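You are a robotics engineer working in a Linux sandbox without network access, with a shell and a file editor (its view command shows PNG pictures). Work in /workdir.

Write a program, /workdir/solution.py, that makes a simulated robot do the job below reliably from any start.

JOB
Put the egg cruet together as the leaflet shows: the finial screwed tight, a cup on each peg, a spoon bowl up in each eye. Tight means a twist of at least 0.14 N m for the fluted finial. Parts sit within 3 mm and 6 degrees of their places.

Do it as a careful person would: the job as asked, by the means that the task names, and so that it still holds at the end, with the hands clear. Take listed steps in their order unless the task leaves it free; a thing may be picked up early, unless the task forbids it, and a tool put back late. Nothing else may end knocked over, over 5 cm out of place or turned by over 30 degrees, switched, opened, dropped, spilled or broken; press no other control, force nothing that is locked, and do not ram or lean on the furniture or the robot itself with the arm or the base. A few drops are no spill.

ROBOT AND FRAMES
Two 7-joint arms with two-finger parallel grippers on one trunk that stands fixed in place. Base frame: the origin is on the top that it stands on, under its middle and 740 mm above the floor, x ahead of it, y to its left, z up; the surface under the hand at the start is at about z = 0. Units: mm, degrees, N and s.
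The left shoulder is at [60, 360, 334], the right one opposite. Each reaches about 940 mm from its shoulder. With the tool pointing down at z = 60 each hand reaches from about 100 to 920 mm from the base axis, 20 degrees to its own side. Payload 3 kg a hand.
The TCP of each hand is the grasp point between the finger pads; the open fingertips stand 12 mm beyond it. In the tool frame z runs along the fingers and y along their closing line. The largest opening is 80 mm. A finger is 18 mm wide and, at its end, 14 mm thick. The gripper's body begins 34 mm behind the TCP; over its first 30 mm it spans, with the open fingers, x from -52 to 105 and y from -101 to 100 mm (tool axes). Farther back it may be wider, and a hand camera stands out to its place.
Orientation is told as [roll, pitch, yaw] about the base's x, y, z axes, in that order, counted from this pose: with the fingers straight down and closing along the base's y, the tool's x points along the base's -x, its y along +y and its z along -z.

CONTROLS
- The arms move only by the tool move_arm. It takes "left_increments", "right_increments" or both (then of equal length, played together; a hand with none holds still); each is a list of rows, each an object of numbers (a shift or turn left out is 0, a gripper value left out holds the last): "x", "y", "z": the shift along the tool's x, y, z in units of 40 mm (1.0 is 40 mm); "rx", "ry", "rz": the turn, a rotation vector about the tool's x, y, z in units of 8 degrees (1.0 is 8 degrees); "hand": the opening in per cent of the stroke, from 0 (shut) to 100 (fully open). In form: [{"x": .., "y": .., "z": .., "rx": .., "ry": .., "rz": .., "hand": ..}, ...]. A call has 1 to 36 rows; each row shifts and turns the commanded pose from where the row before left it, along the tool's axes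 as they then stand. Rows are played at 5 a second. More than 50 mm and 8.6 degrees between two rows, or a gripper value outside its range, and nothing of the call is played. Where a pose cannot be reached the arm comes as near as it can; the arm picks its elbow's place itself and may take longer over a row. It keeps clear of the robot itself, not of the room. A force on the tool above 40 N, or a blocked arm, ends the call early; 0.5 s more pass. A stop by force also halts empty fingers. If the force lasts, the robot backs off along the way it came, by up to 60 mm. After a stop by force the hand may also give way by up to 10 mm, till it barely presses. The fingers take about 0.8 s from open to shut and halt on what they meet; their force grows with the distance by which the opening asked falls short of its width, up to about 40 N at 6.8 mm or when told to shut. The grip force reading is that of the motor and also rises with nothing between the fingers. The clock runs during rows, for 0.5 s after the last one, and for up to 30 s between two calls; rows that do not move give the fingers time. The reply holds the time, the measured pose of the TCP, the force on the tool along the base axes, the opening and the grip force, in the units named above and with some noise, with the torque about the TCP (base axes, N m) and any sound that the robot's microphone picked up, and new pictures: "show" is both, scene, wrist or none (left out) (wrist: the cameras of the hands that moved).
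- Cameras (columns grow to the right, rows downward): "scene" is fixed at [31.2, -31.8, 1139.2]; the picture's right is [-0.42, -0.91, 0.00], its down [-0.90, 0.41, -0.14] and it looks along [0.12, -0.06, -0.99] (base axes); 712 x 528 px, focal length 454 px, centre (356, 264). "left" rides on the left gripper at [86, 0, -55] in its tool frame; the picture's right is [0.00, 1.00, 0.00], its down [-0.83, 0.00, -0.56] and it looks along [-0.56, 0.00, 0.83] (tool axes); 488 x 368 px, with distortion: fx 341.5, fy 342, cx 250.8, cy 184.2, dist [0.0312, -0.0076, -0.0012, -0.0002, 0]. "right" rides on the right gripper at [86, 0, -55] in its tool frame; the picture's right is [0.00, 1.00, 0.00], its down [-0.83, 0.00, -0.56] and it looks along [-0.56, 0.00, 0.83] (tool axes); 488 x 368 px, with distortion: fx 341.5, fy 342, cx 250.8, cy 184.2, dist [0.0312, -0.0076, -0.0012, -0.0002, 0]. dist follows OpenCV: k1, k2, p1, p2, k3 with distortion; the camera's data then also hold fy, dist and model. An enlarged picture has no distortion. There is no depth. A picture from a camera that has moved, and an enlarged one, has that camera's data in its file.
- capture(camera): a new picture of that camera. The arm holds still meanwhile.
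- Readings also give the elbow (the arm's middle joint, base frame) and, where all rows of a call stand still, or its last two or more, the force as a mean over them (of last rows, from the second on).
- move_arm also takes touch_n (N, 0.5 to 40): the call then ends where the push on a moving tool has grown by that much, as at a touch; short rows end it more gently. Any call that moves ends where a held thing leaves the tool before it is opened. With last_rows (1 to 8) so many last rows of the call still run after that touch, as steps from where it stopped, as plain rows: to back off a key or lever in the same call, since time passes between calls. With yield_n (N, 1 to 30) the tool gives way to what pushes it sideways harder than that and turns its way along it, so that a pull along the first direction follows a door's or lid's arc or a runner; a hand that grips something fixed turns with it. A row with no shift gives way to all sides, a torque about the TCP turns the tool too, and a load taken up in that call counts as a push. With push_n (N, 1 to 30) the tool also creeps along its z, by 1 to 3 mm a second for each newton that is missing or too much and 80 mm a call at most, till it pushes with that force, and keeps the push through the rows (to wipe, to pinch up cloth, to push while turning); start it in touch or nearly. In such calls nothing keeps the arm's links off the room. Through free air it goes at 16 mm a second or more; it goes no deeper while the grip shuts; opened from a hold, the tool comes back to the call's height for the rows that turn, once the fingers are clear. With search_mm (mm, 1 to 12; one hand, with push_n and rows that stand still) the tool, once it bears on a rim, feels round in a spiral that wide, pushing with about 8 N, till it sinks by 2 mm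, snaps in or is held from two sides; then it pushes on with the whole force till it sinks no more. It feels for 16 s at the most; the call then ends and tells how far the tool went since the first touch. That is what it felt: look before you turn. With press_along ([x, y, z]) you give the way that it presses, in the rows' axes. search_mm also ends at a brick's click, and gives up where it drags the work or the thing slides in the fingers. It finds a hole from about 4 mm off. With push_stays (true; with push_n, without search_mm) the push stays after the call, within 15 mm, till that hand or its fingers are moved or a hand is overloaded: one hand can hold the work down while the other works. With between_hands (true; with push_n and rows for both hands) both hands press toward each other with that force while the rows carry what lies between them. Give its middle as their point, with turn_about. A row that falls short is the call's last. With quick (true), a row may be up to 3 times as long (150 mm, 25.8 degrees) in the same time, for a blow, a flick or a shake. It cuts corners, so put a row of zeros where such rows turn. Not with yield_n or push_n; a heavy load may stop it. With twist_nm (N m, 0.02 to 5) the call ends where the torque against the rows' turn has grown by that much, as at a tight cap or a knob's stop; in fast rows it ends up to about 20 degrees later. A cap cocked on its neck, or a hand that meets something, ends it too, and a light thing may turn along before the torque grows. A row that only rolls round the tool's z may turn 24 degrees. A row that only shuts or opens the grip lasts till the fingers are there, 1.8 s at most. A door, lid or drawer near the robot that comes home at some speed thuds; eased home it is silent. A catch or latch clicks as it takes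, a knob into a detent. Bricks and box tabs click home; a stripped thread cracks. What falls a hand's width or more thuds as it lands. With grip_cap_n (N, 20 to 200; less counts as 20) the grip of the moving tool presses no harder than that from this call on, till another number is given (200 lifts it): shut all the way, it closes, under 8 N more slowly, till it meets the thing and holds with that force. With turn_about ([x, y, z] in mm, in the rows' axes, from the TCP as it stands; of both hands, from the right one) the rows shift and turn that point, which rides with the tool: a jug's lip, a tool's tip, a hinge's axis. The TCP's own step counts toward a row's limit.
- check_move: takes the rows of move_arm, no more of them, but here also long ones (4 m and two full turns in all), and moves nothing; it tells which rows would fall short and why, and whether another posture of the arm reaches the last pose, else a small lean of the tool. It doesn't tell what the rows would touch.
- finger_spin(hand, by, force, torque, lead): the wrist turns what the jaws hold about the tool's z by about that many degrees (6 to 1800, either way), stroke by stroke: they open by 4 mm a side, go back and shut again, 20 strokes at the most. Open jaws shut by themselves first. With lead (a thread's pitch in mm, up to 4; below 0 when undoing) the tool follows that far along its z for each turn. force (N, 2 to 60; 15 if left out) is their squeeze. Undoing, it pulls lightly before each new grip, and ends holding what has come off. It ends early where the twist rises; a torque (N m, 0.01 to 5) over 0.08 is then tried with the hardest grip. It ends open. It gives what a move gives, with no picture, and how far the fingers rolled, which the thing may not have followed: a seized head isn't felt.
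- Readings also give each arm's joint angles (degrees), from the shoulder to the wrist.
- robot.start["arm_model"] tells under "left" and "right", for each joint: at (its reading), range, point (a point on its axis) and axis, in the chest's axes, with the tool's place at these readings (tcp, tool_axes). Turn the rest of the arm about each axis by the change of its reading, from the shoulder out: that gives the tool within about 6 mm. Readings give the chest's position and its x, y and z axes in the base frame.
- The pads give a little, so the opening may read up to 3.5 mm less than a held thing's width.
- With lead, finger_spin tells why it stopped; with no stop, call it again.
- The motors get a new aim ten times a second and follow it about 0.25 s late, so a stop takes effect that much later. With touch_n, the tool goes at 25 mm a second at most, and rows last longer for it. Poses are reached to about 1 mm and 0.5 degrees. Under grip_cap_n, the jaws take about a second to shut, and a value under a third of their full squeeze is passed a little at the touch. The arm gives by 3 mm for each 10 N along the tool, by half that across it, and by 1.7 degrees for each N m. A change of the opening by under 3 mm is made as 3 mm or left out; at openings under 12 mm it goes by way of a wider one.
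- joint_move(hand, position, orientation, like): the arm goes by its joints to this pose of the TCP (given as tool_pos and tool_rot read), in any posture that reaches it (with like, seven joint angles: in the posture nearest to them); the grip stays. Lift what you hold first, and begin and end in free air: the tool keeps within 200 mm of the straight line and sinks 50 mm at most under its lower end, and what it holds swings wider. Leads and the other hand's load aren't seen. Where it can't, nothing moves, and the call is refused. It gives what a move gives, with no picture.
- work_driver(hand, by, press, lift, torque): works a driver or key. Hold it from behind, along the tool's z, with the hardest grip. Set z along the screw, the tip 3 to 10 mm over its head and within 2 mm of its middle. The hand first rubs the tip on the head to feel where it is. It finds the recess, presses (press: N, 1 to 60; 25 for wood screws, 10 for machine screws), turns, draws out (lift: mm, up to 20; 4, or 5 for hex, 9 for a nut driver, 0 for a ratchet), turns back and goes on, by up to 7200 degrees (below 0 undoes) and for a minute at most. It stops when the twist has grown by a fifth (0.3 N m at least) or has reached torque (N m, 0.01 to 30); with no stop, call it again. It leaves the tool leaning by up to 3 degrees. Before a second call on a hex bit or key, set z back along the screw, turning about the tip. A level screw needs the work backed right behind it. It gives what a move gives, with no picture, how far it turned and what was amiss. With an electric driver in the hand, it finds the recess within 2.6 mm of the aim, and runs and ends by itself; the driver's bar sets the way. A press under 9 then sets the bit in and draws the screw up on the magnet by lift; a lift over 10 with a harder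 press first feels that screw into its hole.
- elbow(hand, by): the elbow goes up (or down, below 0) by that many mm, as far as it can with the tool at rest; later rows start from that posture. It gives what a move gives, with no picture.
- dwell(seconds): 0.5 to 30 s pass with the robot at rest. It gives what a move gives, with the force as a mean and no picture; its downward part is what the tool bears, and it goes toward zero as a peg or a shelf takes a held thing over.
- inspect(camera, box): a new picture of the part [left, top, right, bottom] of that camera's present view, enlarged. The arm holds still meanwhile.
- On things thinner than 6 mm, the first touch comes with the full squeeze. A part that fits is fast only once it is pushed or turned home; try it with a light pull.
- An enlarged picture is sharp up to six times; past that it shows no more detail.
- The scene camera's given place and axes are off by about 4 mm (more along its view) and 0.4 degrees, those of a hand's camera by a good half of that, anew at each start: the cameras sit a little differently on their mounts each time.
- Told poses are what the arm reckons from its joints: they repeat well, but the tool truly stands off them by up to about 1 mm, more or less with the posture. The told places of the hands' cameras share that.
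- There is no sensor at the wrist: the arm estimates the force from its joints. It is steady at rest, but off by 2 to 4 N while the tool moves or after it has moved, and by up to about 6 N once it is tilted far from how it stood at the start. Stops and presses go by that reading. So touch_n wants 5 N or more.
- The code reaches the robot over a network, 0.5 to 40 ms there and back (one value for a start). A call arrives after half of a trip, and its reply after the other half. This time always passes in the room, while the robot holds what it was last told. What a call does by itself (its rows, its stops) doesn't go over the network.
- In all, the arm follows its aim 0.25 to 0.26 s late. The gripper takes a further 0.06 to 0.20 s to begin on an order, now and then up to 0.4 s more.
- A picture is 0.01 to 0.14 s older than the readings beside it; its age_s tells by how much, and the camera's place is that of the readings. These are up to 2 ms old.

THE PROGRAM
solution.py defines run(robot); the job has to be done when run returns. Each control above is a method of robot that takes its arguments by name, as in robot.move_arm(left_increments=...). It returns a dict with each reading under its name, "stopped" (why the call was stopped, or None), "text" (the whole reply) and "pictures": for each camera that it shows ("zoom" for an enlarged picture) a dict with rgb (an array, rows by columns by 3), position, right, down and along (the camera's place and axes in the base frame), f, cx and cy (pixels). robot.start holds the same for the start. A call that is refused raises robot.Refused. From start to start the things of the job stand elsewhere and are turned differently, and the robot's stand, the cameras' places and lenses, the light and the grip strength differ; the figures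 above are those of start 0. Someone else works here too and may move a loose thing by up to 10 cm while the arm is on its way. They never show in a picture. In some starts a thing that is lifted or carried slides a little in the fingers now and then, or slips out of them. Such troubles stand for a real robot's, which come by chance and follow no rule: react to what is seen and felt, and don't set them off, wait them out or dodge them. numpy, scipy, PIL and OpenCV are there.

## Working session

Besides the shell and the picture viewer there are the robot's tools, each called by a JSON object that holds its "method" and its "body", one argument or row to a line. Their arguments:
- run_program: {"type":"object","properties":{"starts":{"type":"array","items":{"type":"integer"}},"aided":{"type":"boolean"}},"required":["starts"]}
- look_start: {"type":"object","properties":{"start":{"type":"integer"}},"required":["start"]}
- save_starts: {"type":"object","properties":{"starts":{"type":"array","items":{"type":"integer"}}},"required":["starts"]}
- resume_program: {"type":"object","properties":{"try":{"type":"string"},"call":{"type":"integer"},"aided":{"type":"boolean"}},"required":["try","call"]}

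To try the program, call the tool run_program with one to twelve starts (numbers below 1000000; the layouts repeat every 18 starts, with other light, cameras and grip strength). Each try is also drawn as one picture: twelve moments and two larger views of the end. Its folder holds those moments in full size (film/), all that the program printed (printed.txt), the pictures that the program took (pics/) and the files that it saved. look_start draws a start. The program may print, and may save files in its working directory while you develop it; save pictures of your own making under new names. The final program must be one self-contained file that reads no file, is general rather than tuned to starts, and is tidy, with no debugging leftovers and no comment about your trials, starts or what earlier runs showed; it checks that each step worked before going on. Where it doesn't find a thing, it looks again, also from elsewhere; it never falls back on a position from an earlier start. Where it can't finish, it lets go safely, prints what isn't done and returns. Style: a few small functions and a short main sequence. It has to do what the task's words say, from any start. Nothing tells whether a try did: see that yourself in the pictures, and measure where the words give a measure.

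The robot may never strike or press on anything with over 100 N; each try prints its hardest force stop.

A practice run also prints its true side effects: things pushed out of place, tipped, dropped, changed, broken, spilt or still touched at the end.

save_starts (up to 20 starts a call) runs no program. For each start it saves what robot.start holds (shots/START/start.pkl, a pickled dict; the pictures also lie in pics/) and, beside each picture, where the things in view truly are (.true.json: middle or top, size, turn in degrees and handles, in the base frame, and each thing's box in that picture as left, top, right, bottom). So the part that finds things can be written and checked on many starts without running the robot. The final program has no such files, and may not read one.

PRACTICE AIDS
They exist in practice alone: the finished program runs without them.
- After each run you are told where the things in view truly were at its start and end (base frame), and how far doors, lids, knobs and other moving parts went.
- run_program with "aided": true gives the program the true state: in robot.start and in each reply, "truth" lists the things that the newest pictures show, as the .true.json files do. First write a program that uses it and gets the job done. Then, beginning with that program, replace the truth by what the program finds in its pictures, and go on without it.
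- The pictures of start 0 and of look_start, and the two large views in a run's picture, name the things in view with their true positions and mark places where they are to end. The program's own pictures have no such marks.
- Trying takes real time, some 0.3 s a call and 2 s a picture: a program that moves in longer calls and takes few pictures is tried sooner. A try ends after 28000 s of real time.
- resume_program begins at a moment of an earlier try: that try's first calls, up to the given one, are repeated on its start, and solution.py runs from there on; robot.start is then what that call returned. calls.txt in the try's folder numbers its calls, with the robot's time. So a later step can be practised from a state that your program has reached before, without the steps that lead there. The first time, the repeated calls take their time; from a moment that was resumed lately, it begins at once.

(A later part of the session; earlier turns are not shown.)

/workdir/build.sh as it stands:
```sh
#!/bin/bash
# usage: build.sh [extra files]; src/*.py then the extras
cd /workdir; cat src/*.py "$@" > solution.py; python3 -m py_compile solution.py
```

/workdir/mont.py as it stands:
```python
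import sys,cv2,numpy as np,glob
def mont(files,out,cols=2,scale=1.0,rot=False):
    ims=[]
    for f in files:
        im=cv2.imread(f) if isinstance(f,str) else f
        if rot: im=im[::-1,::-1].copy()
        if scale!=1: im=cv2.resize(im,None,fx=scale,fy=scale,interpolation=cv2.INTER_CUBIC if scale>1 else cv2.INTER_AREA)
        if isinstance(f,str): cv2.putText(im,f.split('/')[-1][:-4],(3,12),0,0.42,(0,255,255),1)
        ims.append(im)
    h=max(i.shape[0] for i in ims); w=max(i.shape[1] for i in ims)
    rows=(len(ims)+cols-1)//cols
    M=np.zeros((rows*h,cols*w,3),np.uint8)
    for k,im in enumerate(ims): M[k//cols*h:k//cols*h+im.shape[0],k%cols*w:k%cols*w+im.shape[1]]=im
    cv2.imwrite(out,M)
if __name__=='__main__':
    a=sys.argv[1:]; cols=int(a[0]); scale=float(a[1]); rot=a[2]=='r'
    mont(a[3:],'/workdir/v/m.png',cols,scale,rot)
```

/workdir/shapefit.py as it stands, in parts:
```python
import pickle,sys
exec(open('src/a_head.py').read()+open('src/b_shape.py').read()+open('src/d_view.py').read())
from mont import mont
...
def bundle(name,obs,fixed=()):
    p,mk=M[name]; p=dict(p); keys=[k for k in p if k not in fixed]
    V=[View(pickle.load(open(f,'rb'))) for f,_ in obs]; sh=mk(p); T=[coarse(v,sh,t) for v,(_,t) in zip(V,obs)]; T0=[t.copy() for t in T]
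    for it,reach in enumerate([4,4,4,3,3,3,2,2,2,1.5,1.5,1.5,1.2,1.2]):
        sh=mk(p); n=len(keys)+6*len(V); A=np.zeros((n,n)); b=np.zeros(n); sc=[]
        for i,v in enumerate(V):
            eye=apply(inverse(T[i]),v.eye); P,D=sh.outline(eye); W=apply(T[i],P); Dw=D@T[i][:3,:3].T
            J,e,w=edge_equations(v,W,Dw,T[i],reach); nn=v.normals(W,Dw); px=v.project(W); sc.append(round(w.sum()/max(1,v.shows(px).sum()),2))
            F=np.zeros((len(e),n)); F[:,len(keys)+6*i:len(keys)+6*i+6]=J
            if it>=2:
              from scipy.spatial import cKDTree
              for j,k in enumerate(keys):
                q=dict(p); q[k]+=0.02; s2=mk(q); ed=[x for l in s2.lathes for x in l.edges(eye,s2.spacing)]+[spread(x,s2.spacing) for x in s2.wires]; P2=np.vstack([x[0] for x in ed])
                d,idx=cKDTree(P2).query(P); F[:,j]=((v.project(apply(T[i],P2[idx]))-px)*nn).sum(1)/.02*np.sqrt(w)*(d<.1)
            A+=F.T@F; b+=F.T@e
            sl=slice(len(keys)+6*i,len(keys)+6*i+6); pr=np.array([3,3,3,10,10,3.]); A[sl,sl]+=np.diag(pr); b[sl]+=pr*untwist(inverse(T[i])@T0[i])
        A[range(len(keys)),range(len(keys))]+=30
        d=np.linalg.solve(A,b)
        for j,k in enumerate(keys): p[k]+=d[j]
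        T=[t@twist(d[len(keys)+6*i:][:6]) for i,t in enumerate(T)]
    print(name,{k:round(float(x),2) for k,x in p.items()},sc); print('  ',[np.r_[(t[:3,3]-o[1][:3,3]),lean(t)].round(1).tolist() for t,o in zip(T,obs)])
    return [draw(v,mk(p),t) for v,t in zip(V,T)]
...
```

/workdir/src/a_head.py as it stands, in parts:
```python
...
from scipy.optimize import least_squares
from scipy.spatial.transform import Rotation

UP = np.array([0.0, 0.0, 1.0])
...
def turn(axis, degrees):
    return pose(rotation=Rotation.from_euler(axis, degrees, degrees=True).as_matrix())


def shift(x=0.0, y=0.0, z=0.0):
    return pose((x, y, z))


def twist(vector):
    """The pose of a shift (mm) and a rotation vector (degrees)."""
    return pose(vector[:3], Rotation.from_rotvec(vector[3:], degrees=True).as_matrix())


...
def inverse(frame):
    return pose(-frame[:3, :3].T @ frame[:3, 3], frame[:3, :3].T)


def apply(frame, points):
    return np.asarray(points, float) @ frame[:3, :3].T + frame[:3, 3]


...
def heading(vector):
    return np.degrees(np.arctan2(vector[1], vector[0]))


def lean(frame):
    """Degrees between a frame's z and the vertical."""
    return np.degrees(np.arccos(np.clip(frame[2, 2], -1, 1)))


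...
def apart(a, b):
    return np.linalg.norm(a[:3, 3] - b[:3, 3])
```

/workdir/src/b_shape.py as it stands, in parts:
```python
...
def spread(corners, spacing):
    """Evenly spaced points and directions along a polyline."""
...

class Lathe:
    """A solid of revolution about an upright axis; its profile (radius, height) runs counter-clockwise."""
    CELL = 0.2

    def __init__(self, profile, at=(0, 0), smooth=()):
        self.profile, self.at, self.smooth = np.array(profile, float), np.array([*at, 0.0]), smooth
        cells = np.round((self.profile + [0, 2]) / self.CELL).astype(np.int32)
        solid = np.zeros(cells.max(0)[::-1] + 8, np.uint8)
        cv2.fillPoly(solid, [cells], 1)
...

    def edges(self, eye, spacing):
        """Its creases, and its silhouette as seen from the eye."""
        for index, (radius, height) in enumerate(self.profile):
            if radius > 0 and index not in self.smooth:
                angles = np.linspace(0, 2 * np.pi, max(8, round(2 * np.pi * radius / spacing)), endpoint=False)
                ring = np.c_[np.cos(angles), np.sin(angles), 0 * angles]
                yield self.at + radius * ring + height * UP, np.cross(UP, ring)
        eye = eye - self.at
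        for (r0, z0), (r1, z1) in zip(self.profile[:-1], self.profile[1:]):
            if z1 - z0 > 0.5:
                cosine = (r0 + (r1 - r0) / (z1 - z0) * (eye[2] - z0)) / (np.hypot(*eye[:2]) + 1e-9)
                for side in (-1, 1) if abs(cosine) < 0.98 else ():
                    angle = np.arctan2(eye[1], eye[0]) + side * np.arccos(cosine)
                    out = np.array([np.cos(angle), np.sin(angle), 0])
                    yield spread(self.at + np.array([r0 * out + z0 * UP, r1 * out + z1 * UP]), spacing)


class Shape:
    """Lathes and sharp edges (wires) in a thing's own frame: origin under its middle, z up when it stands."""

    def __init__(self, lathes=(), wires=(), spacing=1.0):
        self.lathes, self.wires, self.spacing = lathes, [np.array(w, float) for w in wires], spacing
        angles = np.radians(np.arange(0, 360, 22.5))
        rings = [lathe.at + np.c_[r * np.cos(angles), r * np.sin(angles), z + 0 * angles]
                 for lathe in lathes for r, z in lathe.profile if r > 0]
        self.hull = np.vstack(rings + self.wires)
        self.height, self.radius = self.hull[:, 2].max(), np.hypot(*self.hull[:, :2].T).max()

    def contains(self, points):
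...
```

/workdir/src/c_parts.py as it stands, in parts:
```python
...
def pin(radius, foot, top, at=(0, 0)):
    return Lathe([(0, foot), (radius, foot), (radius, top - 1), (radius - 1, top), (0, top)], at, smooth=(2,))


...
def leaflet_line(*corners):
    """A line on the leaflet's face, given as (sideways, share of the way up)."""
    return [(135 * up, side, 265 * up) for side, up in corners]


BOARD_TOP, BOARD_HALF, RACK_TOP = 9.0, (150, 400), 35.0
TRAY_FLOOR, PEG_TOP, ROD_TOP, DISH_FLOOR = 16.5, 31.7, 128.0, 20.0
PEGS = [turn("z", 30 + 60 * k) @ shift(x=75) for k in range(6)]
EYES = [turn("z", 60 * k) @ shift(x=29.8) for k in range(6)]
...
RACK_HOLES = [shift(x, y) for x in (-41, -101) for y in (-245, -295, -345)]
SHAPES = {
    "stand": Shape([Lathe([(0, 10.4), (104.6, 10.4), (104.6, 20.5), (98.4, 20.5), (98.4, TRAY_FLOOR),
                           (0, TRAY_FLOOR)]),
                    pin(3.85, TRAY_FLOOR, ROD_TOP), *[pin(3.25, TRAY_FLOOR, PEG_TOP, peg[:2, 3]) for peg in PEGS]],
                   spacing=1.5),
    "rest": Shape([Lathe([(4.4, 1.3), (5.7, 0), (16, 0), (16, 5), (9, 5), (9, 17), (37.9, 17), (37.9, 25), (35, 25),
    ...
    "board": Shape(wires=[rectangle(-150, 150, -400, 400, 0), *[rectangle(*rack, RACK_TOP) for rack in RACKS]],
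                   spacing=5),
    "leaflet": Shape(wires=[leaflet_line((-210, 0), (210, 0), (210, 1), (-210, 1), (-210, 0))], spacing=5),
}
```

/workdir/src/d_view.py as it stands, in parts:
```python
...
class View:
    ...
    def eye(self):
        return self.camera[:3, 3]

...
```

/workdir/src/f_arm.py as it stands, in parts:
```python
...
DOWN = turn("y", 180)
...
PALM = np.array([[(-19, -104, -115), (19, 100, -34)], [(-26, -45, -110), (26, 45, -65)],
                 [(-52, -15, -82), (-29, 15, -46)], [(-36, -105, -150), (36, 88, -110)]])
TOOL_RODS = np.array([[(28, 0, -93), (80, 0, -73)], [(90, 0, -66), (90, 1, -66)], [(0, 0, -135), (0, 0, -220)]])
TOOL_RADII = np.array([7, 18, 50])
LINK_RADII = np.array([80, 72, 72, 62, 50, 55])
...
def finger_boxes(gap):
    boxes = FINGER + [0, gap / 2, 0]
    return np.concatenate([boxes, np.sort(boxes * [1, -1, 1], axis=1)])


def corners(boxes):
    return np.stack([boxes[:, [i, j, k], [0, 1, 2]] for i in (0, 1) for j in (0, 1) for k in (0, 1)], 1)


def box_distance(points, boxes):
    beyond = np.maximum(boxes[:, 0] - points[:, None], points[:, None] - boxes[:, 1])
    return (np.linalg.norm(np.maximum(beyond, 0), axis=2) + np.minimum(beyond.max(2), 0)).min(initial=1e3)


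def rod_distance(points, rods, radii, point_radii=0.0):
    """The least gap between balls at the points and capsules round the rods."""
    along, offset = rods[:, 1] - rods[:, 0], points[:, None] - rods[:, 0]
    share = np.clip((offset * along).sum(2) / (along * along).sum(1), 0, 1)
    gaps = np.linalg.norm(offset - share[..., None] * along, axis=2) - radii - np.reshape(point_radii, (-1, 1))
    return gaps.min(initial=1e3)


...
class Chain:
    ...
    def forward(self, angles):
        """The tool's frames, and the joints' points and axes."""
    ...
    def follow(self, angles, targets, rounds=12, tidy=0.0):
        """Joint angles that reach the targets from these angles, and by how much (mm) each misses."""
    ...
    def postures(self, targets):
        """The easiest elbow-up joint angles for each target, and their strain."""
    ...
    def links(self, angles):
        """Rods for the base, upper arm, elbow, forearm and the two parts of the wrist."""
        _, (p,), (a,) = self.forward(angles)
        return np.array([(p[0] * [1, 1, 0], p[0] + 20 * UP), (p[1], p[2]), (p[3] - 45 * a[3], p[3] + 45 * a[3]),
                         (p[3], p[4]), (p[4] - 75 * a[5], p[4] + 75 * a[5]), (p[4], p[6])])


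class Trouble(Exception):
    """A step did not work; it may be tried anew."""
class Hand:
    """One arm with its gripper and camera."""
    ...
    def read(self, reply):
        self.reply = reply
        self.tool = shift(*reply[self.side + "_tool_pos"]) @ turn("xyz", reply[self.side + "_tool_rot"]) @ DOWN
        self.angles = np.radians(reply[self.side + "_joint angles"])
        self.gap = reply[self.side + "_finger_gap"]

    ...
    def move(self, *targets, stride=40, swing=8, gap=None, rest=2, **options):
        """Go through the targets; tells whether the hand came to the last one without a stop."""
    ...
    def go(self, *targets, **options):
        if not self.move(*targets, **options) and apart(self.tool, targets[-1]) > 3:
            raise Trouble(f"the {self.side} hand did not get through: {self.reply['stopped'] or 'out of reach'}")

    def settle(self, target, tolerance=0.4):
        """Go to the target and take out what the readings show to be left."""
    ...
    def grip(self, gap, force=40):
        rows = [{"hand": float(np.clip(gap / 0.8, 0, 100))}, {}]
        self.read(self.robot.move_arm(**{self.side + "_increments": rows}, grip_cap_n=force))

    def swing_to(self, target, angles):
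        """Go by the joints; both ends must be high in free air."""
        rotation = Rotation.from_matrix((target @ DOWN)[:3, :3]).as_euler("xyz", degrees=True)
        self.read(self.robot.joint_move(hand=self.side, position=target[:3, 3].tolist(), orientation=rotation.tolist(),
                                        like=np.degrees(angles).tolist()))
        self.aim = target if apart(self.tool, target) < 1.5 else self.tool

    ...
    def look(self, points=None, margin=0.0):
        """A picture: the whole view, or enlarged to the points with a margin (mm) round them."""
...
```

```bash
cd /workdir && python3 -c "
import json,glob
for s in range(18):
    seen={}
    for f in sorted(glob.glob(f'shots/{s}/pics/*.true.json')):
        for t in json.load(open(f))['things']:
            seen[(t['name'],tuple(t['centre']))]=t
    out=[]
    for (n,c),t in sorted(seen.items()):
        if 'egg spoon' in n: continue
        out.append('%s(%d,%d%s)'%(n.split()[-1][:4],c[0],c[1],' L%d'%t['yaw'] if t['tilt']>30 else ''))
    sp=[c for (n,c) in seen if 'egg spoon' in n]
    print(s,'sy',max(c[1] for c in sp)+245 if sp else None,' '.join(out))
"; ls runs/004_start11 runs/003_start11 | head -50
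```

```text
0 sy -120.0 coll(97,234) colu(356,79) cup(130,158) cup(273,243) cup(364,200) cup(438,218) cup(481,121) cup(546,272 L4) carr(442,-339) rest(450,40)
1 sy -120.0 colu(320,46) leaf(628,-97) fini(355,-280) cup(107,75) cup(331,237) cup(366,123) cup(400,323 L-1) cup(482,263) carr(446,-324) rest(450,40)
2 sy -120.0 coll(284,141) colu(373,15) fini(494,-34 L152) cup(219,226) cup(322,274) cup(332,103) cup(383,249) cup(501,134) carr(482,-313) rest(464,38)
3 sy -120.0 coll(186,244 L-85) colu(328,49) cup(130,94) cup(174,2) cup(350,135) cup(417,250) cup(492,197) cup(501,275) carr(450,-280) rest(450,40)
4 sy -120.0 coll(210,96) colu(381,8) cup(120,245) cup(267,186) cup(343,156) cup(406,233) cup(421,151) cup(550,279 L96) carr(462,-338) rest(450,40)
5 sy -20.0 colu(488,55) fini(497,-115 L38) cup(269,360) cup(284,187) cup(334,292) cup(400,280) cup(402,355) cup(549,223 L-94) carr(429,-236) rest(450,140)
6 sy -120.0 coll(274,7) colu(375,68) cup(214,45) cup(244,266) cup(350,220) cup(374,324 L-10) cup(476,325 L3) cup(535,177 L-77) carr(434,-321) rest(450,40)
7 sy -120.0 coll(119,-1) colu(349,55) cup(137,74) cup(214,13) cup(319,241) cup(398,155) cup(488,316 L-39) cup(549,173 L-88) carr(476,-336) rest(450,40)
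8 sy -20.0 coll(257,199) colu(330,148) cup(166,136) cup(245,356) cup(354,212) cup(394,354) cup(487,235) cup(536,261 L51) carr(472,-210) rest(450,140)
9 sy -120.0 coll(236,78) colu(381,39) cup(142,157) cup(229,276) cup(312,55) cup(331,150) cup(354,278) cup(420,322 L25) carr(439,-284) rest(471,58)
10 sy -120.0 coll(274,72) colu(378,28) cup(171,209 L-165) cup(215,256) cup(323,218) cup(396,233) cup(454,163) cup(483,242) carr(418,-302) rest(450,40)
11 sy -21.0 coll(268,375) colu(327,188) boar(355,-20) leaf(627,-32) stan(355,-20) fini(355,-180) cup(136,104) cup(219,159) cup(357,295) cup(440,235) cup(459,336) cup(549,306 L91) carr(450,-180) rest(450,140)
12 sy -120.0 coll(195,264) colu(373,87) fini(381,-332 L-49) cup(257,73) cup(324,169) cup(379,248) cup(457,146) cup(552,206 L70) carr(482,-304) rest(450,40)
13 sy -20.0 coll(286,371) colu(328,162) fini(381,-178 L63) cup(172,95) cup(333,248) cup(406,239) cup(428,379) cup(576,400 L-48) carr(463,-214) rest(450,140)
14 sy -120.0 colu(488,-143) fini(344,-303 L-18) cup(156,169) cup(234,29) cup(332,138) cup(343,269) cup(445,198) cup(470,134) carr(414,-337) rest(450,40)
15 sy 80.0 coll(115,207) colu(321,215) cup(231,312) cup(258,522 L-4) cup(318,306) cup(426,317) cup(471,408) cup(497,525 L90) carr(466,-106) rest(450,240)
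16 sy -120.0 colu(502,-253) leaf(630,-120) fini(501,-32 L144) cup(252,265) cup(365,263) cup(395,182) cup(451,330 L174) cup(479,210) carr(433,-321) rest(450,40)
17 sy -20.0 coll(256,235) colu(337,180) cup(211,298) cup(229,377) cup(374,312) cup(442,426 L2) cup(466,298) cup(472,231) carr(414,-185) rest(465,152)
runs/003_start11:
a_carrier.pkl
a_carrier.png
a_collar.pkl
a_collar.png
a_column.pkl
a_column.png
a_cup.pkl
a_cup.png
a_finial.pkl
a_finial.png
a_peg.pkl
a_peg.png
a_rest.pkl
a_rest.png
a_rodtop.pkl
a_rodtop.png
a_stand.pkl
a_stand.png
b_carrier.pkl
b_carrier.png
b_finial.pkl
b_finial.png
b_rod.pkl
b_rod.png
b_spoon.pkl
b_spoon.png
b_spoon2.pkl
b_spoon2.png
b_stand.pkl
b_stand.png
calls.txt
film
film.png
hand_front.pkl
hand_front.png
hand_front2.pkl
hand_front2.png
hand_side.pkl
hand_side.png
hand_side2.pkl
hand_side2.png
pics
printed.txt
solution.py

runs/004_start11:
calls.txt
film
film.png
```

```bash
cd /workdir && python3 -c "
import json,glob
for f in sorted(glob.glob('shots/11/pics/*.true.json')):
    for t in json.load(open(f))['things']:
        if t['name'] in('spoon carrier','egg spoon') or t['tilt']>20 or 'stand' in t['name'] or 'leaf' in t['name'] or 'finial' in t['name']: print(f[-15:],t)
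" | cut -c1-260
cat > dev/common.py <<'EOF'


import pickle, time
from PIL import Image
def save(name, view):
    Image.fromarray(view.rgb[::-1, ::-1]).save(name + '.png')
    view.responses = {}
    pickle.dump(view.__dict__, open(name + '.pkl', 'wb'))
def park(h):
    sg=1 if h.side=='left' else -1
    T=shift(250,sg*680,400)@turn('z',sg*60)@DOWN; h.swing_to(T,h.chain.postures(T[None])[0][0])
def swing(h,T):
    q,c=h.chain.postures(T[None])
    if c[0]>1: print('strain',c,np.degrees(q).round())
    h.swing_to(T,q[0])
def tool(x,y,z,yaw=0,tilt=0): return shift(x,y,z)@turn('z',yaw)@turn('y',tilt)@DOWN
def up(T,d): return shift(z=d)@T
def at_z(T,z): return shift(z=z-T[2,3])@T
def info(h,tag=''):
    r=h.reply; s=h.side
    print(tag,h.tool[:3,3].round(1),'F',r[s+'_ft_force'],'T',r[s+'_ft_torque'],'gap',h.gap,r[s+'_finger_force'],r['stopped'],r.get('sound',''))
EOF
cat > dev/mech1.py <<'EOF'
def pick(h,T,gap,high=260):
    swing(h,at_z(T,high)); h.go(up(T,40),gap=gap); h.settle(T); h.grip(0,20); info(h,'gripped'); h.go(up(T,30),stride=10); h.go(at_z(T,high))
def place(h,T,above,gap,name,high=260):
    swing(h,at_z(T,high)); h.settle(up(T,above)); save(name+'_above',h.look())
    h.move(up(T,-3),stride=5,touch_n=6); info(h,name+' down (seat %.1f)'%T[2,3]); save(name+'_down',h.look())
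    h.grip(gap); h.go(at_z(h.tool,high)); save(name+'_after',h.look())
def run(robot):
    H={s:Hand(robot,s) for s in ('left','right')}; L,R=H['left'],H['right']
    for h in H.values(): h.go(at_z(h.tool,380))
    park(R)
    sx,sy=355,-20
    # leaflet
    swing(L,tool(480,-150,300,90,0)); 
    T=tool(470,-170,150,150,35); swing(L,at_z(T,330)); L.go(at_z(T,190)); 
    P=np.array([[565,-185,60.]]); save('leaf',L.look()); save('leafz',L.look(P,50)); L.go(at_z(T,330))
    pick(L,tool(450,140,9+36,90,45)@shift(),40); place(L,tool(sx,sy,25.5+36,70,45),122,40,'rest')
    pick(L,tool(327,188,9+28,90,45),45); place(L,tool(sx,sy,55.5+28,70,45),92,45,'column')
    park(L)
    pick(R,tool(450,-180,22,CY,0),60); place(R,tool(sx,sy,95.5+13,0,0),52,60,'carrier')
    park(R)
    pick(L,tool(268,375,14,0,35),45) if 0 else None
    pick(R,tool(268,375,14,90,-20),45); place(R,tool(sx,sy,111.5+14,30,-20),36,45,'collar')
    pick(R,tool(355,-180,9+22,0,0),50); place(R,tool(sx,sy,125.5+22,0,0),22,50,'finial')
CY=-90+90
EOF
```

```text
_left.true.json {'name': 'spoon carrier', 'centre': [450.0, -180.0, 17.0], 'size': [62.0, 71.0, 16.0], 'yaw': -90.0, 'tilt': 0, 'foot_top_z': [9.0, 25.0]}
_left.true.json {'name': 'plated egg cup', 'centre': [549.0, 306.0, 19.0], 'size': [44.0, 42.0, 54.0], 'yaw': 91.0, 'tilt': 84, 'foot_top_z': [-11.0, 49.0], 'box': [315, -7, 376, 42]}
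_left.true.json {'name': 'egg spoon', 'centre': [314.0, -266.0, 65.0], 'size': [20.0, 5.0, 111.0], 'yaw': -90.0, 'tilt': 1, 'foot_top_z': [9.0, 120.0]}
_left.true.json {'name': 'fluted finial', 'centre': [355.0, -180.0, 29.0], 'size': [26.0, 26.0, 40.0], 'yaw': -90.0, 'tilt': 0, 'foot_top_z': [9.0, 49.0]}
_left.true.json {'name': 'cruet leaflet', 'centre': [627.0, -32.0, 133.0], 'size': [420.0, 193.0, 265.0], 'yaw': -89.0, 'tilt': 0, 'foot_top_z': [0.0, 265.0], 'box': [-2, -9, 197, 376]}
_left.true.json {'name': 'cruet stand', 'centre': [355.0, -20.0, 73.0], 'size': [209.0, 209.0, 128.0], 'yaw': -90.0, 'tilt': 0, 'foot_top_z': [9.0, 137.0]}
right.true.json {'name': 'spoon carrier', 'centre': [450.0, -180.0, 17.0], 'size': [62.0, 71.0, 16.0], 'yaw': -90.0, 'tilt': 0, 'foot_top_z': [9.0, 25.0], 'box': [248, -7, 322, 30]}
right.true.json {'name': 'plated egg cup', 'centre': [549.0, 306.0, 19.0], 'size': [44.0, 42.0, 54.0], 'yaw': 91.0, 'tilt': 84, 'foot_top_z': [-11.0, 49.0]}
right.true.json {'name': 'egg spoon', 'centre': [314.0, -266.0, 65.0], 'size': [20.0, 5.0, 111.0], 'yaw': -90.0, 'tilt': 1, 'foot_top_z': [9.0, 120.0]}
right.true.json {'name': 'fluted finial', 'centre': [355.0, -180.0, 29.0], 'size': [26.0, 26.0, 40.0], 'yaw': -90.0, 'tilt': 0, 'foot_top_z': [9.0, 49.0]}
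right.true.json {'name': 'cruet leaflet', 'centre': [627.0, -32.0, 133.0], 'size': [420.0, 193.0, 265.0], 'yaw': -89.0, 'tilt': 0, 'foot_top_z': [0.0, 265.0], 'box': [205, 72, 502, 376]}
right.true.json {'name': 'cruet stand', 'centre': [355.0, -20.0, 73.0], 'size': [209.0, 209.0, 128.0], 'yaw': -90.0, 'tilt': 0, 'foot_top_z': [9.0, 137.0], 'box': [447, -9, 503, -3]}
scene.true.json {'name': 'spoon carrier', 'centre': [450.0, -180.0, 17.0], 'size': [62.0, 71.0, 16.0], 'yaw': -90.0, 'tilt': 0, 'foot_top_z': [9.0, 25.0], 'box': [380, 217, 398, 235]}
scene.true.json {'name': 'plated egg cup', 'centre': [549.0, 306.0, 19.0], 'size': [44.0, 42.0, 54.0], 'yaw': 91.0, 'tilt': 84, 'foot_top_z': [-11.0, 49.0], 'box': [253, 204, 267, 222]}
scene.true.json {'name': 'egg spoon', 'centre': [314.0, -266.0, 65.0], 'size': [20.0, 5.0, 111.0], 'yaw': -90.0, 'tilt': 1, 'foot_top_z': [9.0, 120.0], 'box': [418, 242, 426, 253]}
scene.true.json {'name': 'fluted finial', 'centre': [355.0, -180.0, 29.0], 'size': [26.0, 26.0, 40.0], 'yaw': -90.0, 'tilt': 0, 'foot_top_z': [9.0, 49.0], 'box': [389, 243, 396, 251]}
scene.true.json {'name': 'cruet leaflet', 'centre': [627.0, -32.0, 133.0], 'size': [420.0, 193.0, 265.0], 'yaw': -89.0, 'tilt': 0, 'foot_top_z': [0.0, 265.0], 'box': [281, 127, 404, 218]}
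scene.true.json {'name': 'cruet stand', 'centre': [355.0, -20.0, 73.0], 'size': [209.0, 209.0, 128.0], 'yaw': -90.0, 'tilt': 0, 'foot_top_z': [9.0, 137.0], 'box': [319, 225, 378, 278]}
```

```bash
cd /workdir && python3 - <<'EOF'
s=open('dev/mech1.py').read()
a=s.index("    # leaflet"); b=s.index("    pick(L,tool(450,140")
s=s[:a]+"""    T=tool(490,-150,120,0,-25); swing(L,at_z(T,330)); L.go(T); L.move(T)
    save('leaf',L.look())
    for i,y in enumerate((-130,-170)): save('leafz%d'%i,L.look(np.array([[555,y,45.]]),35))
    L.go(at_z(T,330))
"""+s[b:]
s=s.replace("    pick(L,tool(268,375,14,0,35),45) if 0 else None\n","").replace("tool(268,375,14,90,-20)","tool(268,375,25,80,-20)").replace("111.5+14,30","111.5+16,30").replace("CY,0)","0,0)").replace("CY=-90+90\n","")
open('dev/mech1.py','w').write(s)
EOF
./build.sh dev/common.py dev/mech1.py
```

```text
(no output)
```

{"method": "run_program", "body": {
  "starts": [11]
}}

```text
start 11: the program crashed; ended at 21 s after 13 calls; force stops 1, the hardest at 40 N; side effects: none; picture: runs/008_start11/film.png
truly, at the start (base frame, mm): spoon rest middle [450.0, 140.0, 24.0], turned -90.0 degrees; cream column middle [327.0, 188.0, 29.0], turned -159.0 degrees; spoon carrier middle [450.0, -180.0, 17.0], turned -90.0 degrees; black collar middle [268.0, 375.0, 16.0], turned -136.0 degrees; plated egg cup middle [219.0, 159.0, 36.0], turned 39.0 degrees; plated egg cup middle [136.0, 104.0, 27.0], turned 3.0 degrees; plated egg cup middle [357.0, 295.0, 36.0], turned -148.0 degrees; plated egg cup middle [549.0, 306.0, 19.0], turned 91.0 degrees; egg spoon middle [314.0, -266.0, 65.0], turned -90.0 degrees; plated egg cup middle [440.0, 235.0, 36.0], turned -90.0 degrees; plated egg cup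 middle [459.0, 336.0, 36.0], turned 172.0 degrees; fluted finial middle [355.0, -180.0, 29.0], turned -90.0 degrees; cruet leaflet middle [627.0, -32.0, 133.0], turned -89.0 degrees; cruet stand middle [355.0, -20.0, 73.0], turned -90.0 degrees; cruet board middle [355.0, -20.0, 22.0], turned -90.0 degrees
truly, at the end (base frame, mm): spoon rest middle [450.0, 140.0, 24.0], turned -90.0 degrees; cream column middle [327.0, 188.0, 29.0], turned -159.0 degrees; spoon carrier middle [450.0, -180.0, 17.0], turned -90.0 degrees; black collar middle [268.0, 375.0, 16.0], turned -136.0 degrees; plated egg cup middle [219.0, 159.0, 36.0], turned 39.0 degrees; plated egg cup middle [136.0, 104.0, 27.0], turned 3.0 degrees; plated egg cup middle [357.0, 295.0, 36.0], turned -148.0 degrees; plated egg cup middle [459.0, 336.0, 36.0], turned 172.0 degrees; fluted finial middle [355.0, -180.0, 29.0], turned -90.0 degrees; cruet stand middle [355.0, -20.0, 73.0], turned -90.0 degrees; cruet board middle [355.0, -20.0, 22.0], turned -90.0 degrees; cruet leaflet middle [627.0, -32.0, 133.0], turned -89.0 degrees
Traceback (most recent call last):
  File "solution.py", line 618, in run
    pick(L,tool(450,140,9+36,90,45)@shift(),40); place(L,tool(sx,sy,25.5+36,70,45),122,40,'rest')
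    ~~~~^^^^^^^^^^^^^^^^^^^^^^^^^^^^^^^^^^^^^^^
  File "solution.py", line 604, in pick
    swing(h,at_z(T,high)); h.go(up(T,40),gap=gap); h.settle(T); h.grip(0,20); info(h,'gripped'); h.go(up(T,30),stride=10); h.go(at_z(T,high))
                                                   ~~~~~~~~^^^
  File "solution.py", line 541, in settle
    self.go(target, stride=20, rest=3)
    ~~~~~~~^^^^^^^^^^^^^^^^^^^^^^^^^^^
  File "solution.py", line 537, in go
    raise Trouble(f"the {self.side} hand did not get through: {self.reply['stopped'] or 'out of reach'}")
<run_path>.Trouble: the left hand did not get through: stopped in row 4 (left hand): the force on the tool passed its limit at 40 N (the readings are from after the stop); the commanded pose is now the measured one
```

```bash
cd /workdir && cat runs/008_start11/calls.txt | cut -c1-250 | tail -5; python3 mont.py 2 1 n runs/008_start11/leaf.png runs/008_start11/leafz0.png runs/008_start11/leafz1.png runs/008_start11/film/$(ls runs/008_start11/film | tail -1); ls runs/008_start11/film
```

```text
9 12.4 s inspect
10 15.5 s move_arm
11 18.4 s joint_move
12 20.3 s move_arm
13 21.4 s move_arm
00_0s.png
01_0s.png
02_6s.png
03_6s.png
04_6s.png
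05_12s.png
06_12s.png
07_18s.png
08_18s.png
09_18s.png
10_21s.png
11_21s.png
```

View /workdir/v/m.png

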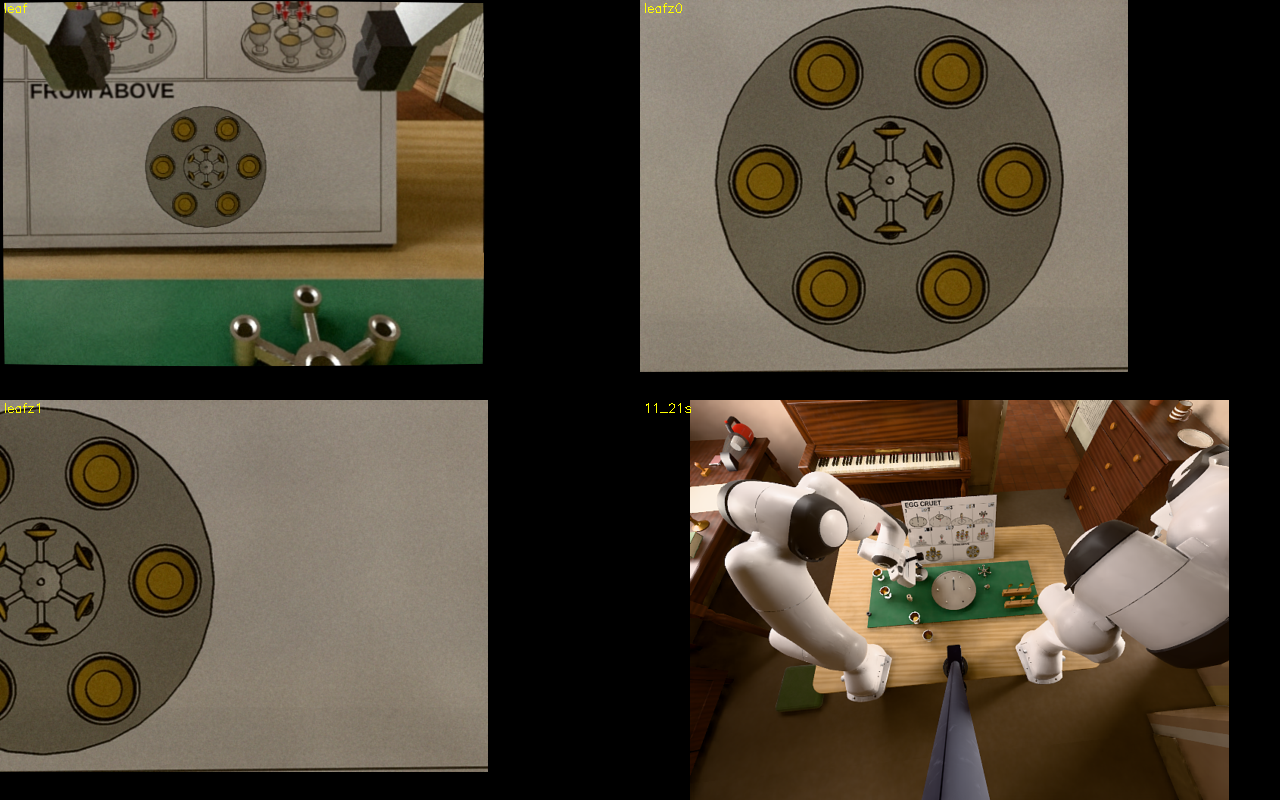

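```bash
cd /workdir && python3 -c "
from PIL import Image
im=Image.open('runs/008_start11/leafz0.png').crop((175,105,325,255)).resize((900,900),Image.LANCZOS); im.save('v/m.png')"
```

```text
(no output)
```

View /workdir/v/m.png

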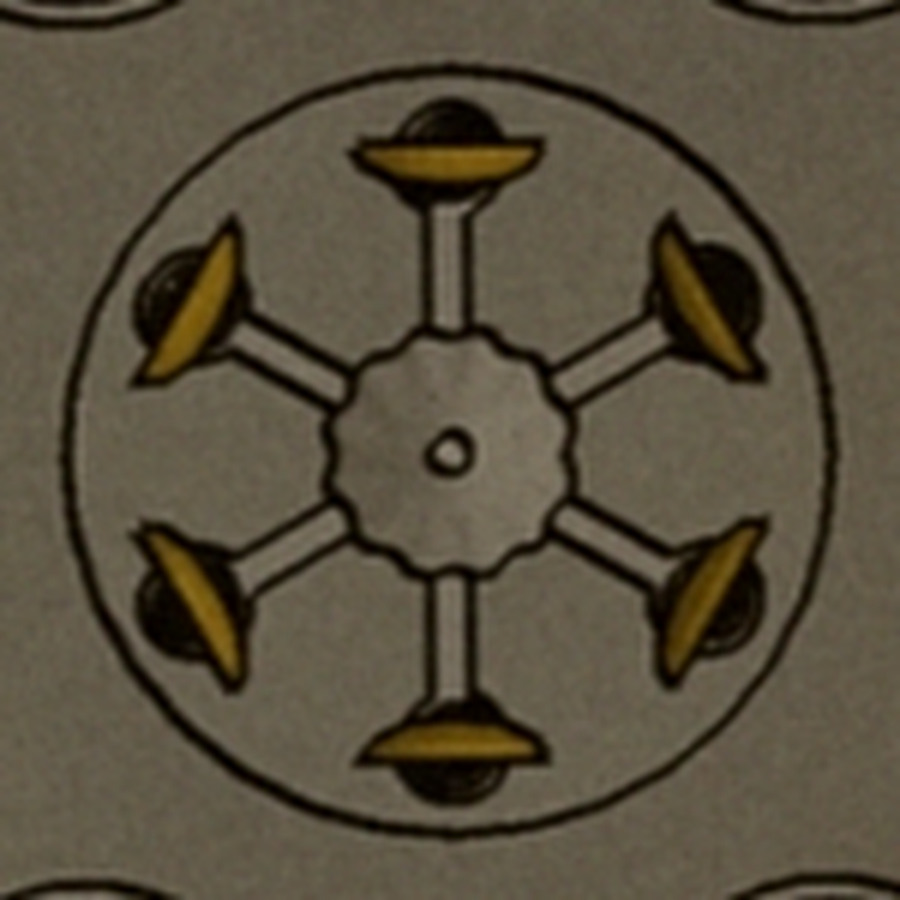

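```bash
cd /workdir
python3 - <<'EOF'
s=open('src/a_head.py').read()
s=s.replace("from scipy.spatial.transform","from scipy.spatial import cKDTree\nfrom scipy.spatial.transform")
s=s.replace('''def twist(vector):''','''def raised(frame, height):
    return shift(z=height) @ frame


def twist(vector):''')
open('src/a_head.py','w').write(s)
s=open('src/b_shape.py').read()
s=s.replace('''class Lathe:''','''def ring(radius, spacing):
    """Unit vectors toward evenly spaced points on a level circle."""
    angles = np.linspace(0, 2 * np.pi, max(8, round(2 * np.pi * radius / spacing)), endpoint=False)
    return np.c_[np.cos(angles), np.sin(angles), 0 * angles]


class Lathe:''')
s=s.replace('''                angles = np.linspace(0, 2 * np.pi, max(8, round(2 * np.pi * radius / spacing)), endpoint=False)
                ring = np.c_[np.cos(angles), np.sin(angles), 0 * angles]
                yield self.at + radius * ring + height * UP, np.cross(UP, ring)
''','''                outward = ring(radius, spacing)
                yield self.at + radius * outward + height * UP, np.cross(UP, outward)
''')
s=s.replace('''    def edges(self, eye, spacing):''','''    def skin(self, spacing):
        levels = np.vstack([self.profile, spread(self.profile, spacing)[0]])
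        return np.vstack([self.at + radius * ring(radius, spacing) + height * UP for radius, height in levels])

    def edges(self, eye, spacing):''')
s=s.replace('''    def __init__(self, lathes=(), wires=(), spacing=1.0):''','''    def __init__(self, lathes=(), wires=(), spacing=1.0, faces=()):''')
s=s.replace('''        angles = np.radians(np.arange(0, 360, 22.5))
        rings = [lathe.at + np.c_[r * np.cos(angles), r * np.sin(angles), z + 0 * angles]
                 for lathe in lathes for r, z in lathe.profile if r > 0]
        self.hull = np.vstack(rings + self.wires)
        self.height, self.radius = self.hull[:, 2].max(), np.hypot(*self.hull[:, :2].T).max()
''','''        self.skin = np.vstack([*(lathe.skin(5) for lathe in lathes), *(spread(w, 5)[0] for w in self.wires), *faces])
        self.hull = self.skin[ConvexHull(self.skin, qhull_options="QJ").vertices]
        self.height, self.radius = self.hull[:, 2].max(), np.hypot(*self.hull[:, :2].T).max()
''')
open('src/b_shape.py','w').write(s)
s=open('src/a_head.py').read()
s=s.replace("import cKDTree","import ConvexHull, cKDTree")
open('src/a_head.py','w').write(s)
s=open('src/c_parts.py').read()
s=s.replace('''                   spacing=5),
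    "leaflet"''','''                   spacing=5),
    "leaflet"''')
s=s.replace('''(-210, 1), (-210, 0))], spacing=5),''','''(-210, 1), (-210, 0))], spacing=5,
                     faces=[leaflet_line(*[(side, up) for side in range(-210, 211, 10)])
                            for up in np.linspace(0, 1, 30)]),
    "post": Shape([pin(50, 0, 700), pin(45, 45, 135, (40, 0))]),
    "base": Shape([pin(80, 0, 330), pin(100, 0, 20)]),''')
open('src/c_parts.py','w').write(s)
EOF
cat > src/g_scene.py <<'EOF'
# ---------------------------------------------------------------- what stands where

class Thing:
    def __init__(self, kind, frame):
        self.kind, self.frame, self.shape, self.seat = kind, frame, SHAPES[kind], None

    @property
    def middle(self):
        return apply(self.frame, self.shape.height / 2 * UP)


class Scene:
    """The things that were seen, and the room that they leave for an arm."""

    def __init__(self, hands):
        self.things = [Thing("post", np.eye(4))] + [Thing("base", shift(*hand.chain.shoulder[:2])) for hand in hands]

    def all(self, *kinds):
        return [thing for thing in self.things if thing.kind in kinds]

    def one(self, kind):
        return next(iter(self.all(kind)), None)

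    def floor(self, points, margin=0.0):
        """The height of the table or the board under the points."""
        local = apply(inverse(self.one("board").frame), points)
        return BOARD_TOP * (np.abs(local[..., :2]) < np.add(BOARD_HALF, margin)).all(-1)

    def space(self, without=None):
        return Space(self, [thing for thing in self.things if thing is not without])


class Space:
    """Some things as a cloud of points."""
    NEAR = np.array([(-80, -130, -260), (135, 130, 40)])

    def __init__(self, scene, things):
        self.scene = scene
        self.cloud = np.vstack([apply(thing.frame, thing.shape.skin) for thing in things])
        tall = np.vstack([apply(thing.frame, thing.shape.skin[::4]) for thing in things if thing.kind != "base"])
        self.tall, self.tree = tall[tall[:, 2] > 50], cKDTree(self.cloud)

    def round_hand(self, tool, gap):
        """The least gap to the hand; the fingertips may come nearer to things than its body."""
        local = apply(inverse(tool), self.cloud[np.abs(self.cloud[:, 1] - tool[1, 3]) < 280])
        local = local[((local > self.NEAR[0]) & (local < self.NEAR[1])).all(1)]
        fingers, body = apply(tool, corners(finger_boxes(gap))), apply(tool, corners(PALM))
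        ends = apply(tool, TOOL_RODS)
        return min(2 * box_distance(local, finger_boxes(gap)) + 1, box_distance(local, PALM),
                   rod_distance(local, TOOL_RODS, TOOL_RADII),
                   8 * (fingers[..., 2] - self.scene.floor(fingers, 1)).min(),
                   (body[..., 2] - self.scene.floor(body, 5)).min(),
                   (ends[..., 2] - self.scene.floor(ends, 15) - TOOL_RADII[:, None]).min())

    def round_arm(self, chain, angles):
        return rod_distance(self.tall, chain.links(angles)[1:], LINK_RADII[1:])

    def round_thing(self, shape, frame):
        return self.tree.query(apply(frame, shape.hull[::3]), distance_upper_bound=60)[0].min()


EOF
cat > src/h_plan.py <<'EOF'
# ---------------------------------------------------------------- planning grasps and ways

class Grip:
    """How a part is held: the pads' middle and lowest height on it, its width, and the turns that leave it alike."""

    def __init__(self, height, lowest, width, slack, tilts, spins=range(0, 360, 15), across=0):
        self.height, self.lowest, self.width, self.open = height, lowest, width, width + 2 * slack
        self.tilts, self.spins, self.across = tilts, spins, across


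ANY_TILT = (0, -15, 15, -30, 30, -38, 38, -45, 45, -52, 52, -60, 60)
GRIPS = {"rest": Grip(26, DISH_FLOOR, 18.6, 6, (42, 47, 52)),
         "column": Grip(22, 0, 22, 9, (38, 45, 52, 60)),
         "carrier": Grip(10, 0, 38, 9, (0, -12, 12, 24), range(0, 360, 60)),
         "collar": Grip(8, 0, 18.6, 9, ANY_TILT),
         "finial": Grip(21, 0, 25, 9, ANY_TILT),
         "cup": Grip(49, 0, 43, 8, ANY_TILT),
         "spoon": Grip(102, 0, 5, 9, ANY_TILT[:9], (0,), across=90)}
REVERSIBLE = ("column", "carrier", "collar")


class Stop:
    """A pose of the tool with its joint angles and its cost."""

    def __init__(self, tool=None, angles=None, cost=np.inf):
        self.tool, self.angles, self.cost = tool, angles, cost


def crowding(gap):
    return max(12 - gap, 0) ** 2 / 25 if gap > 1 else np.inf


def best_stop(hand, space, tools, gap, extra=0.0, heights=(0, 15, 35, 60, 100), bound=np.inf):
    """Of these poses, each come to from above, the one that leaves the most room and strains the arm least."""
    tools = np.array(tools)
    angles, costs = hand.chain.postures(tools)
    costs, best = costs + extra, Stop(cost=bound)
    for index in np.argsort(costs):
        if costs[index] >= best.cost:
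            break
        cost = costs[index]
        for height in heights:
            if cost < best.cost:
                cost = max(cost, costs[index] + crowding(space.round_hand(raised(tools[index], height), gap)))
        if cost < best.cost:
            cost += crowding(space.round_arm(hand.chain, angles[index]) / 3)
        if cost < best.cost:
            best = Stop(tools[index], angles[index], cost)
    return best if best.tool is not None else Stop()


def grasps(scene, thing, tilts):
    """For each way to hold the thing: its frame in the tool's, the tool's poses that give that, and the tilt."""
    grip, tips = GRIPS[thing.kind], np.array([(-9, 0, 12), (9, 0, 12)])
    flipped = shift(z=thing.shape.height) @ turn("x", 180)
    for end in [np.eye(4), flipped][:1 + (thing.kind in REVERSIBLE)]:
        for tilt in tilts:
            for side in (0, 180) if grip.across else (0,):
                grasp = shift(z=grip.height) @ turn("z", grip.across + side) @ turn("y", tilt) @ DOWN @ shift(z=-3)
                frames = [thing.frame @ end @ turn("z", spin) for spin in grip.spins]
                frames = [f for f in frames if abs((f @ grasp)[2, 1]) < 0.13 and (f @ grasp)[2, 2] < -0.45]
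                if frames:
                    low = apply(frames[0] @ grasp, tips)
                    lift = max(0, 1.5 - (low[:, 2] - scene.floor(low, 3)).min()) * (lean(frames[0]) > 30)
                    grasp = inverse(frames[0]) @ raised(frames[0] @ grasp, lift)
                    grasp = raised(grasp, max(0, grip.lowest + 1.5 - apply(grasp, tips)[:, 2].min()))
                    yield inverse(grasp), [frame @ grasp for frame in frames], tilt


class Plan:
    """Which hand takes a thing how, and where it lets go."""

    def __init__(self, hand, hold, pick, place, cost):
        self.hand, self.hold, self.pick, self.place, self.cost = hand, hold, pick, place, cost


def place_tools(kind, hold, goals):
    return [goal @ turn("z", spin) @ inverse(hold) for goal in goals for spin in GRIPS[kind].spins]


def plan_transfer(scene, hands, thing, goals, tilts=None):
    grip, before, after = GRIPS[thing.kind], scene.space(), scene.space(without=thing)
    tilts, best = tilts or grip.tilts, Plan(None, None, None, None, np.inf)
    for hold, tools, tilt in sorted(grasps(scene, thing, tilts), key=lambda grasp: tilts.index(grasp[2])):
        for hand in hands:
            cost = 0.08 * tilts.index(tilt)
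            pick = best_stop(hand, before, tools, grip.open, bound=best.cost - cost)
            if pick.cost < np.inf:
                place = best_stop(hand, after, place_tools(thing.kind, hold, goals), grip.width + 8,
                                  bound=best.cost - cost - pick.cost)
                if place.cost < np.inf:
                    best = Plan(hand, hold, pick, place, cost + pick.cost + place.cost)
    return best


def route(space, hand, start, end, lowest):
    """Tool poses and joint angles up from the start, across by the joints as low as there is room, and to the end."""
    best = -np.inf, None, None
    for height in np.arange(lowest, 450, 30):
        tops = np.array([raised(stop.tool, max(0, height - stop.tool[2, 3])) for stop in (start, end)])
        ends = hand.chain.follow(np.array([start.angles, end.angles]), tops, 20, 1.0)[0]
        ends = np.clip(ends, hand.chain.low + 0.12, hand.chain.high - 0.12)
        angles = np.linspace(*ends, 3 + int(np.abs(ends[1] - ends[0]) @ [8, 8, 4, 8, 3, 3, 2]))
        tools = hand.chain.forward(angles)[0]
        room = min(space.round_hand(tool, hand.gap) for tool in tools)
        room = min(room, *(space.round_arm(hand.chain, step) for step in angles))
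        if hand.held:
            room = min(room, *(space.round_thing(hand.held.shape, tool @ hand.hold) for tool in tools))
        best = max(best, (min(room, 18), tools, angles), key=lambda way: way[0])
        if room >= 18:
            break
    if best[0] < 5:
        raise Trouble(f"no free way for the {hand.side} hand")
    return best[1:]


EOF
cat > dev/truthscene.py <<'EOF'


KINDS={'spoon rest':'rest','cream column':'column','spoon carrier':'carrier','black collar':'collar','fluted finial':'finial','plated egg cup':'cup','egg spoon':'spoon'}
def truth_scene(H,truth,sy,ly=None):
    sc=Scene(H)
    sc.things+=[Thing('board',shift(355,sy,9)),Thing('stand',shift(355,sy,9)),Thing('leaflet',shift(531,sy if ly is None else ly,0))]
    sc.things+=[Thing('spoon',shift(355,sy,9)@h) for h in RACK_HOLES]
    for t in truth:
        k=KINDS.get(t['name'])
        if k and k!='spoon':
            c=np.array(t['centre']); hh=SHAPES[k].height
            if t['tilt']<10: F=shift(c[0],c[1],t['foot_top_z'][0])@turn('z',t['yaw']+90)
            else: F=shift(*c)@turn('z',t['yaw']+t.get('off',90))@turn('y',t['tilt'])@shift(z=-hh/2)
            sc.things.append(Thing(k,F))
    return sc
EOF
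cat > dev/offline.py <<'EOF'
import glob,json,pickle,time,sys
src=''.join(open(f).read() for f in sorted(glob.glob('/workdir/src/*.py')))+open('/workdir/dev/common.py').read()+open('/workdir/dev/truthscene.py').read()
open('/tmp/all.py','w').write(src); exec(compile(src,'/tmp/all.py','exec'))
np.set_printoptions(suppress=True,linewidth=200)
class Fake:
    def __init__(s,n): s.start=pickle.load(open(f'/workdir/shots/{n}/start.pkl','rb'))
def layout(n):
    seen={}
    for f in sorted(glob.glob(f'/workdir/shots/{n}/pics/*.true.json')):
        for t in json.load(open(f))['things']: seen[(t['name'],tuple(t['centre']))]=t
    sy=round((max(c[1] for (k,c) in seen if k=='egg spoon')+245)/20)*20
    return list(seen.values()),sy
EOF
cat > /tmp/t1.py <<'EOF'
exec(open('/workdir/dev/offline.py').read())
print({k:(len(s.skin),len(s.hull)) for k,s in SHAPES.items()})
n=int(sys.argv[1]); rb=Fake(n); H=[Hand(rb,s) for s in('left','right')]
tr,sy=layout(n); sc=truth_scene(H,tr,sy); S=sc.one('stand').frame
def desc(st):
    T=st.tool; return '%s yaw %d tilt %d c %.2f'%(T[:3,3].round(),heading(np.cross(UP,T[:3,1])),np.degrees(np.arcsin(T[2,0])),st.cost)
z=TRAY_FLOOR; seats={}
for k in('rest','column','carrier','collar','finial'): seats[k]=[S@shift(z=z)]; z+=SHAPES[k].height
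seats['cup']=[S@p@shift(z=TRAY_FLOOR) for p in PEGS]; seats['spoon']=[S@e@turn('z',180)@shift(z=TRAY_FLOOR+DISH_FLOOR+15) for e in EYES]
for k in seats:
    for t in sc.all(k):
        t0=time.time(); p=plan_transfer(sc,H,t,seats[k])
        if p.hand is None: print(k,t.middle.round(),'NO PLAN'); continue
        print(k,'L' if lean(t.frame)>30 else '',p.hand.side,desc(p.pick),'->',desc(p.place),'%.1fs'%(time.time()-t0))
        t.frame=p.place.tool@p.hold; seats[k]=[s for s in seats[k] if apart(s,t.frame)>2]
        if k=='spoon': t.frame=raised(t.frame,-15)
EOF
python3 /tmp/t1.py 11
```

```text
{'stand': (4433, 423), 'rest': (921, 184), 'column': (260, 80), 'carrier': (786, 81), 'collar': (126, 48), 'finial': (273, 103), 'cup': (742, 181), 'spoon': (206, 41), 'board': (564, 96), 'leaflet': (1576, 91), 'post': (11497, 605), 'base': (12224, 783)}
rest  left [450. 138.  45.] yaw 89 tilt 52 c 2.33 -> [354. -22.  61.] yaw 59 tilt 51 c 0.67 1.9s
column  left [328. 186.  33.] yaw 111 tilt 52 c 0.19 -> [354. -22.  79.] yaw 59 tilt 51 c 0.66 2.1s
carrier  left [ 450. -180.   22.] yaw 180 tilt 0 c 2.03 -> [355. -20. 109.] yaw 59 tilt 0 c 3.04 0.8s
collar  right [268. 374.  25.] yaw 89 tilt 29 c 1.01 -> [356. -19. 128.] yaw -120 tilt 29 c 0.06 1.9s
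finial  left [ 355. -180.   33.] yaw 75 tilt 0 c 0.00 -> [355. -20. 150.] yaw 180 tilt 0 c 0.00 0.7s
cup  right [220. 159.  61.] yaw 38 tilt -14 c 0.01 -> [421.  18.  77.] yaw 45 tilt -14 c 0.00 1.9s
cup  right [137. 105.  52.] yaw 32 tilt -30 c 0.10 -> [356.  56.  77.] yaw 59 tilt -30 c 0.02 2.1s
cup  right [357. 296.  61.] yaw 62 tilt -14 c 0.00 -> [421. -58.  77.] yaw 0 tilt -15 c 0.02 1.8s
cup [549. 306.  19.] NO PLAN
cup  left [441. 235.  61.] yaw -15 tilt -15 c 0.00 -> [355. -96.  77.] yaw -60 tilt -15 c 0.04 2.2s
cup  left [460. 336.  61.] yaw 171 tilt 14 c 0.00 -> [290. -58.  77.] yaw 75 tilt 14 c 0.19 2.3s
spoon [ 314. -265.   64.] NO PLAN
spoon [ 314. -315.   64.] NO PLAN
spoon [ 314. -365.   64.] NO PLAN
spoon [ 254. -265.   64.] NO PLAN
spoon [ 254. -315.   64.] NO PLAN
spoon [ 254. -365.   64.] NO PLAN
```

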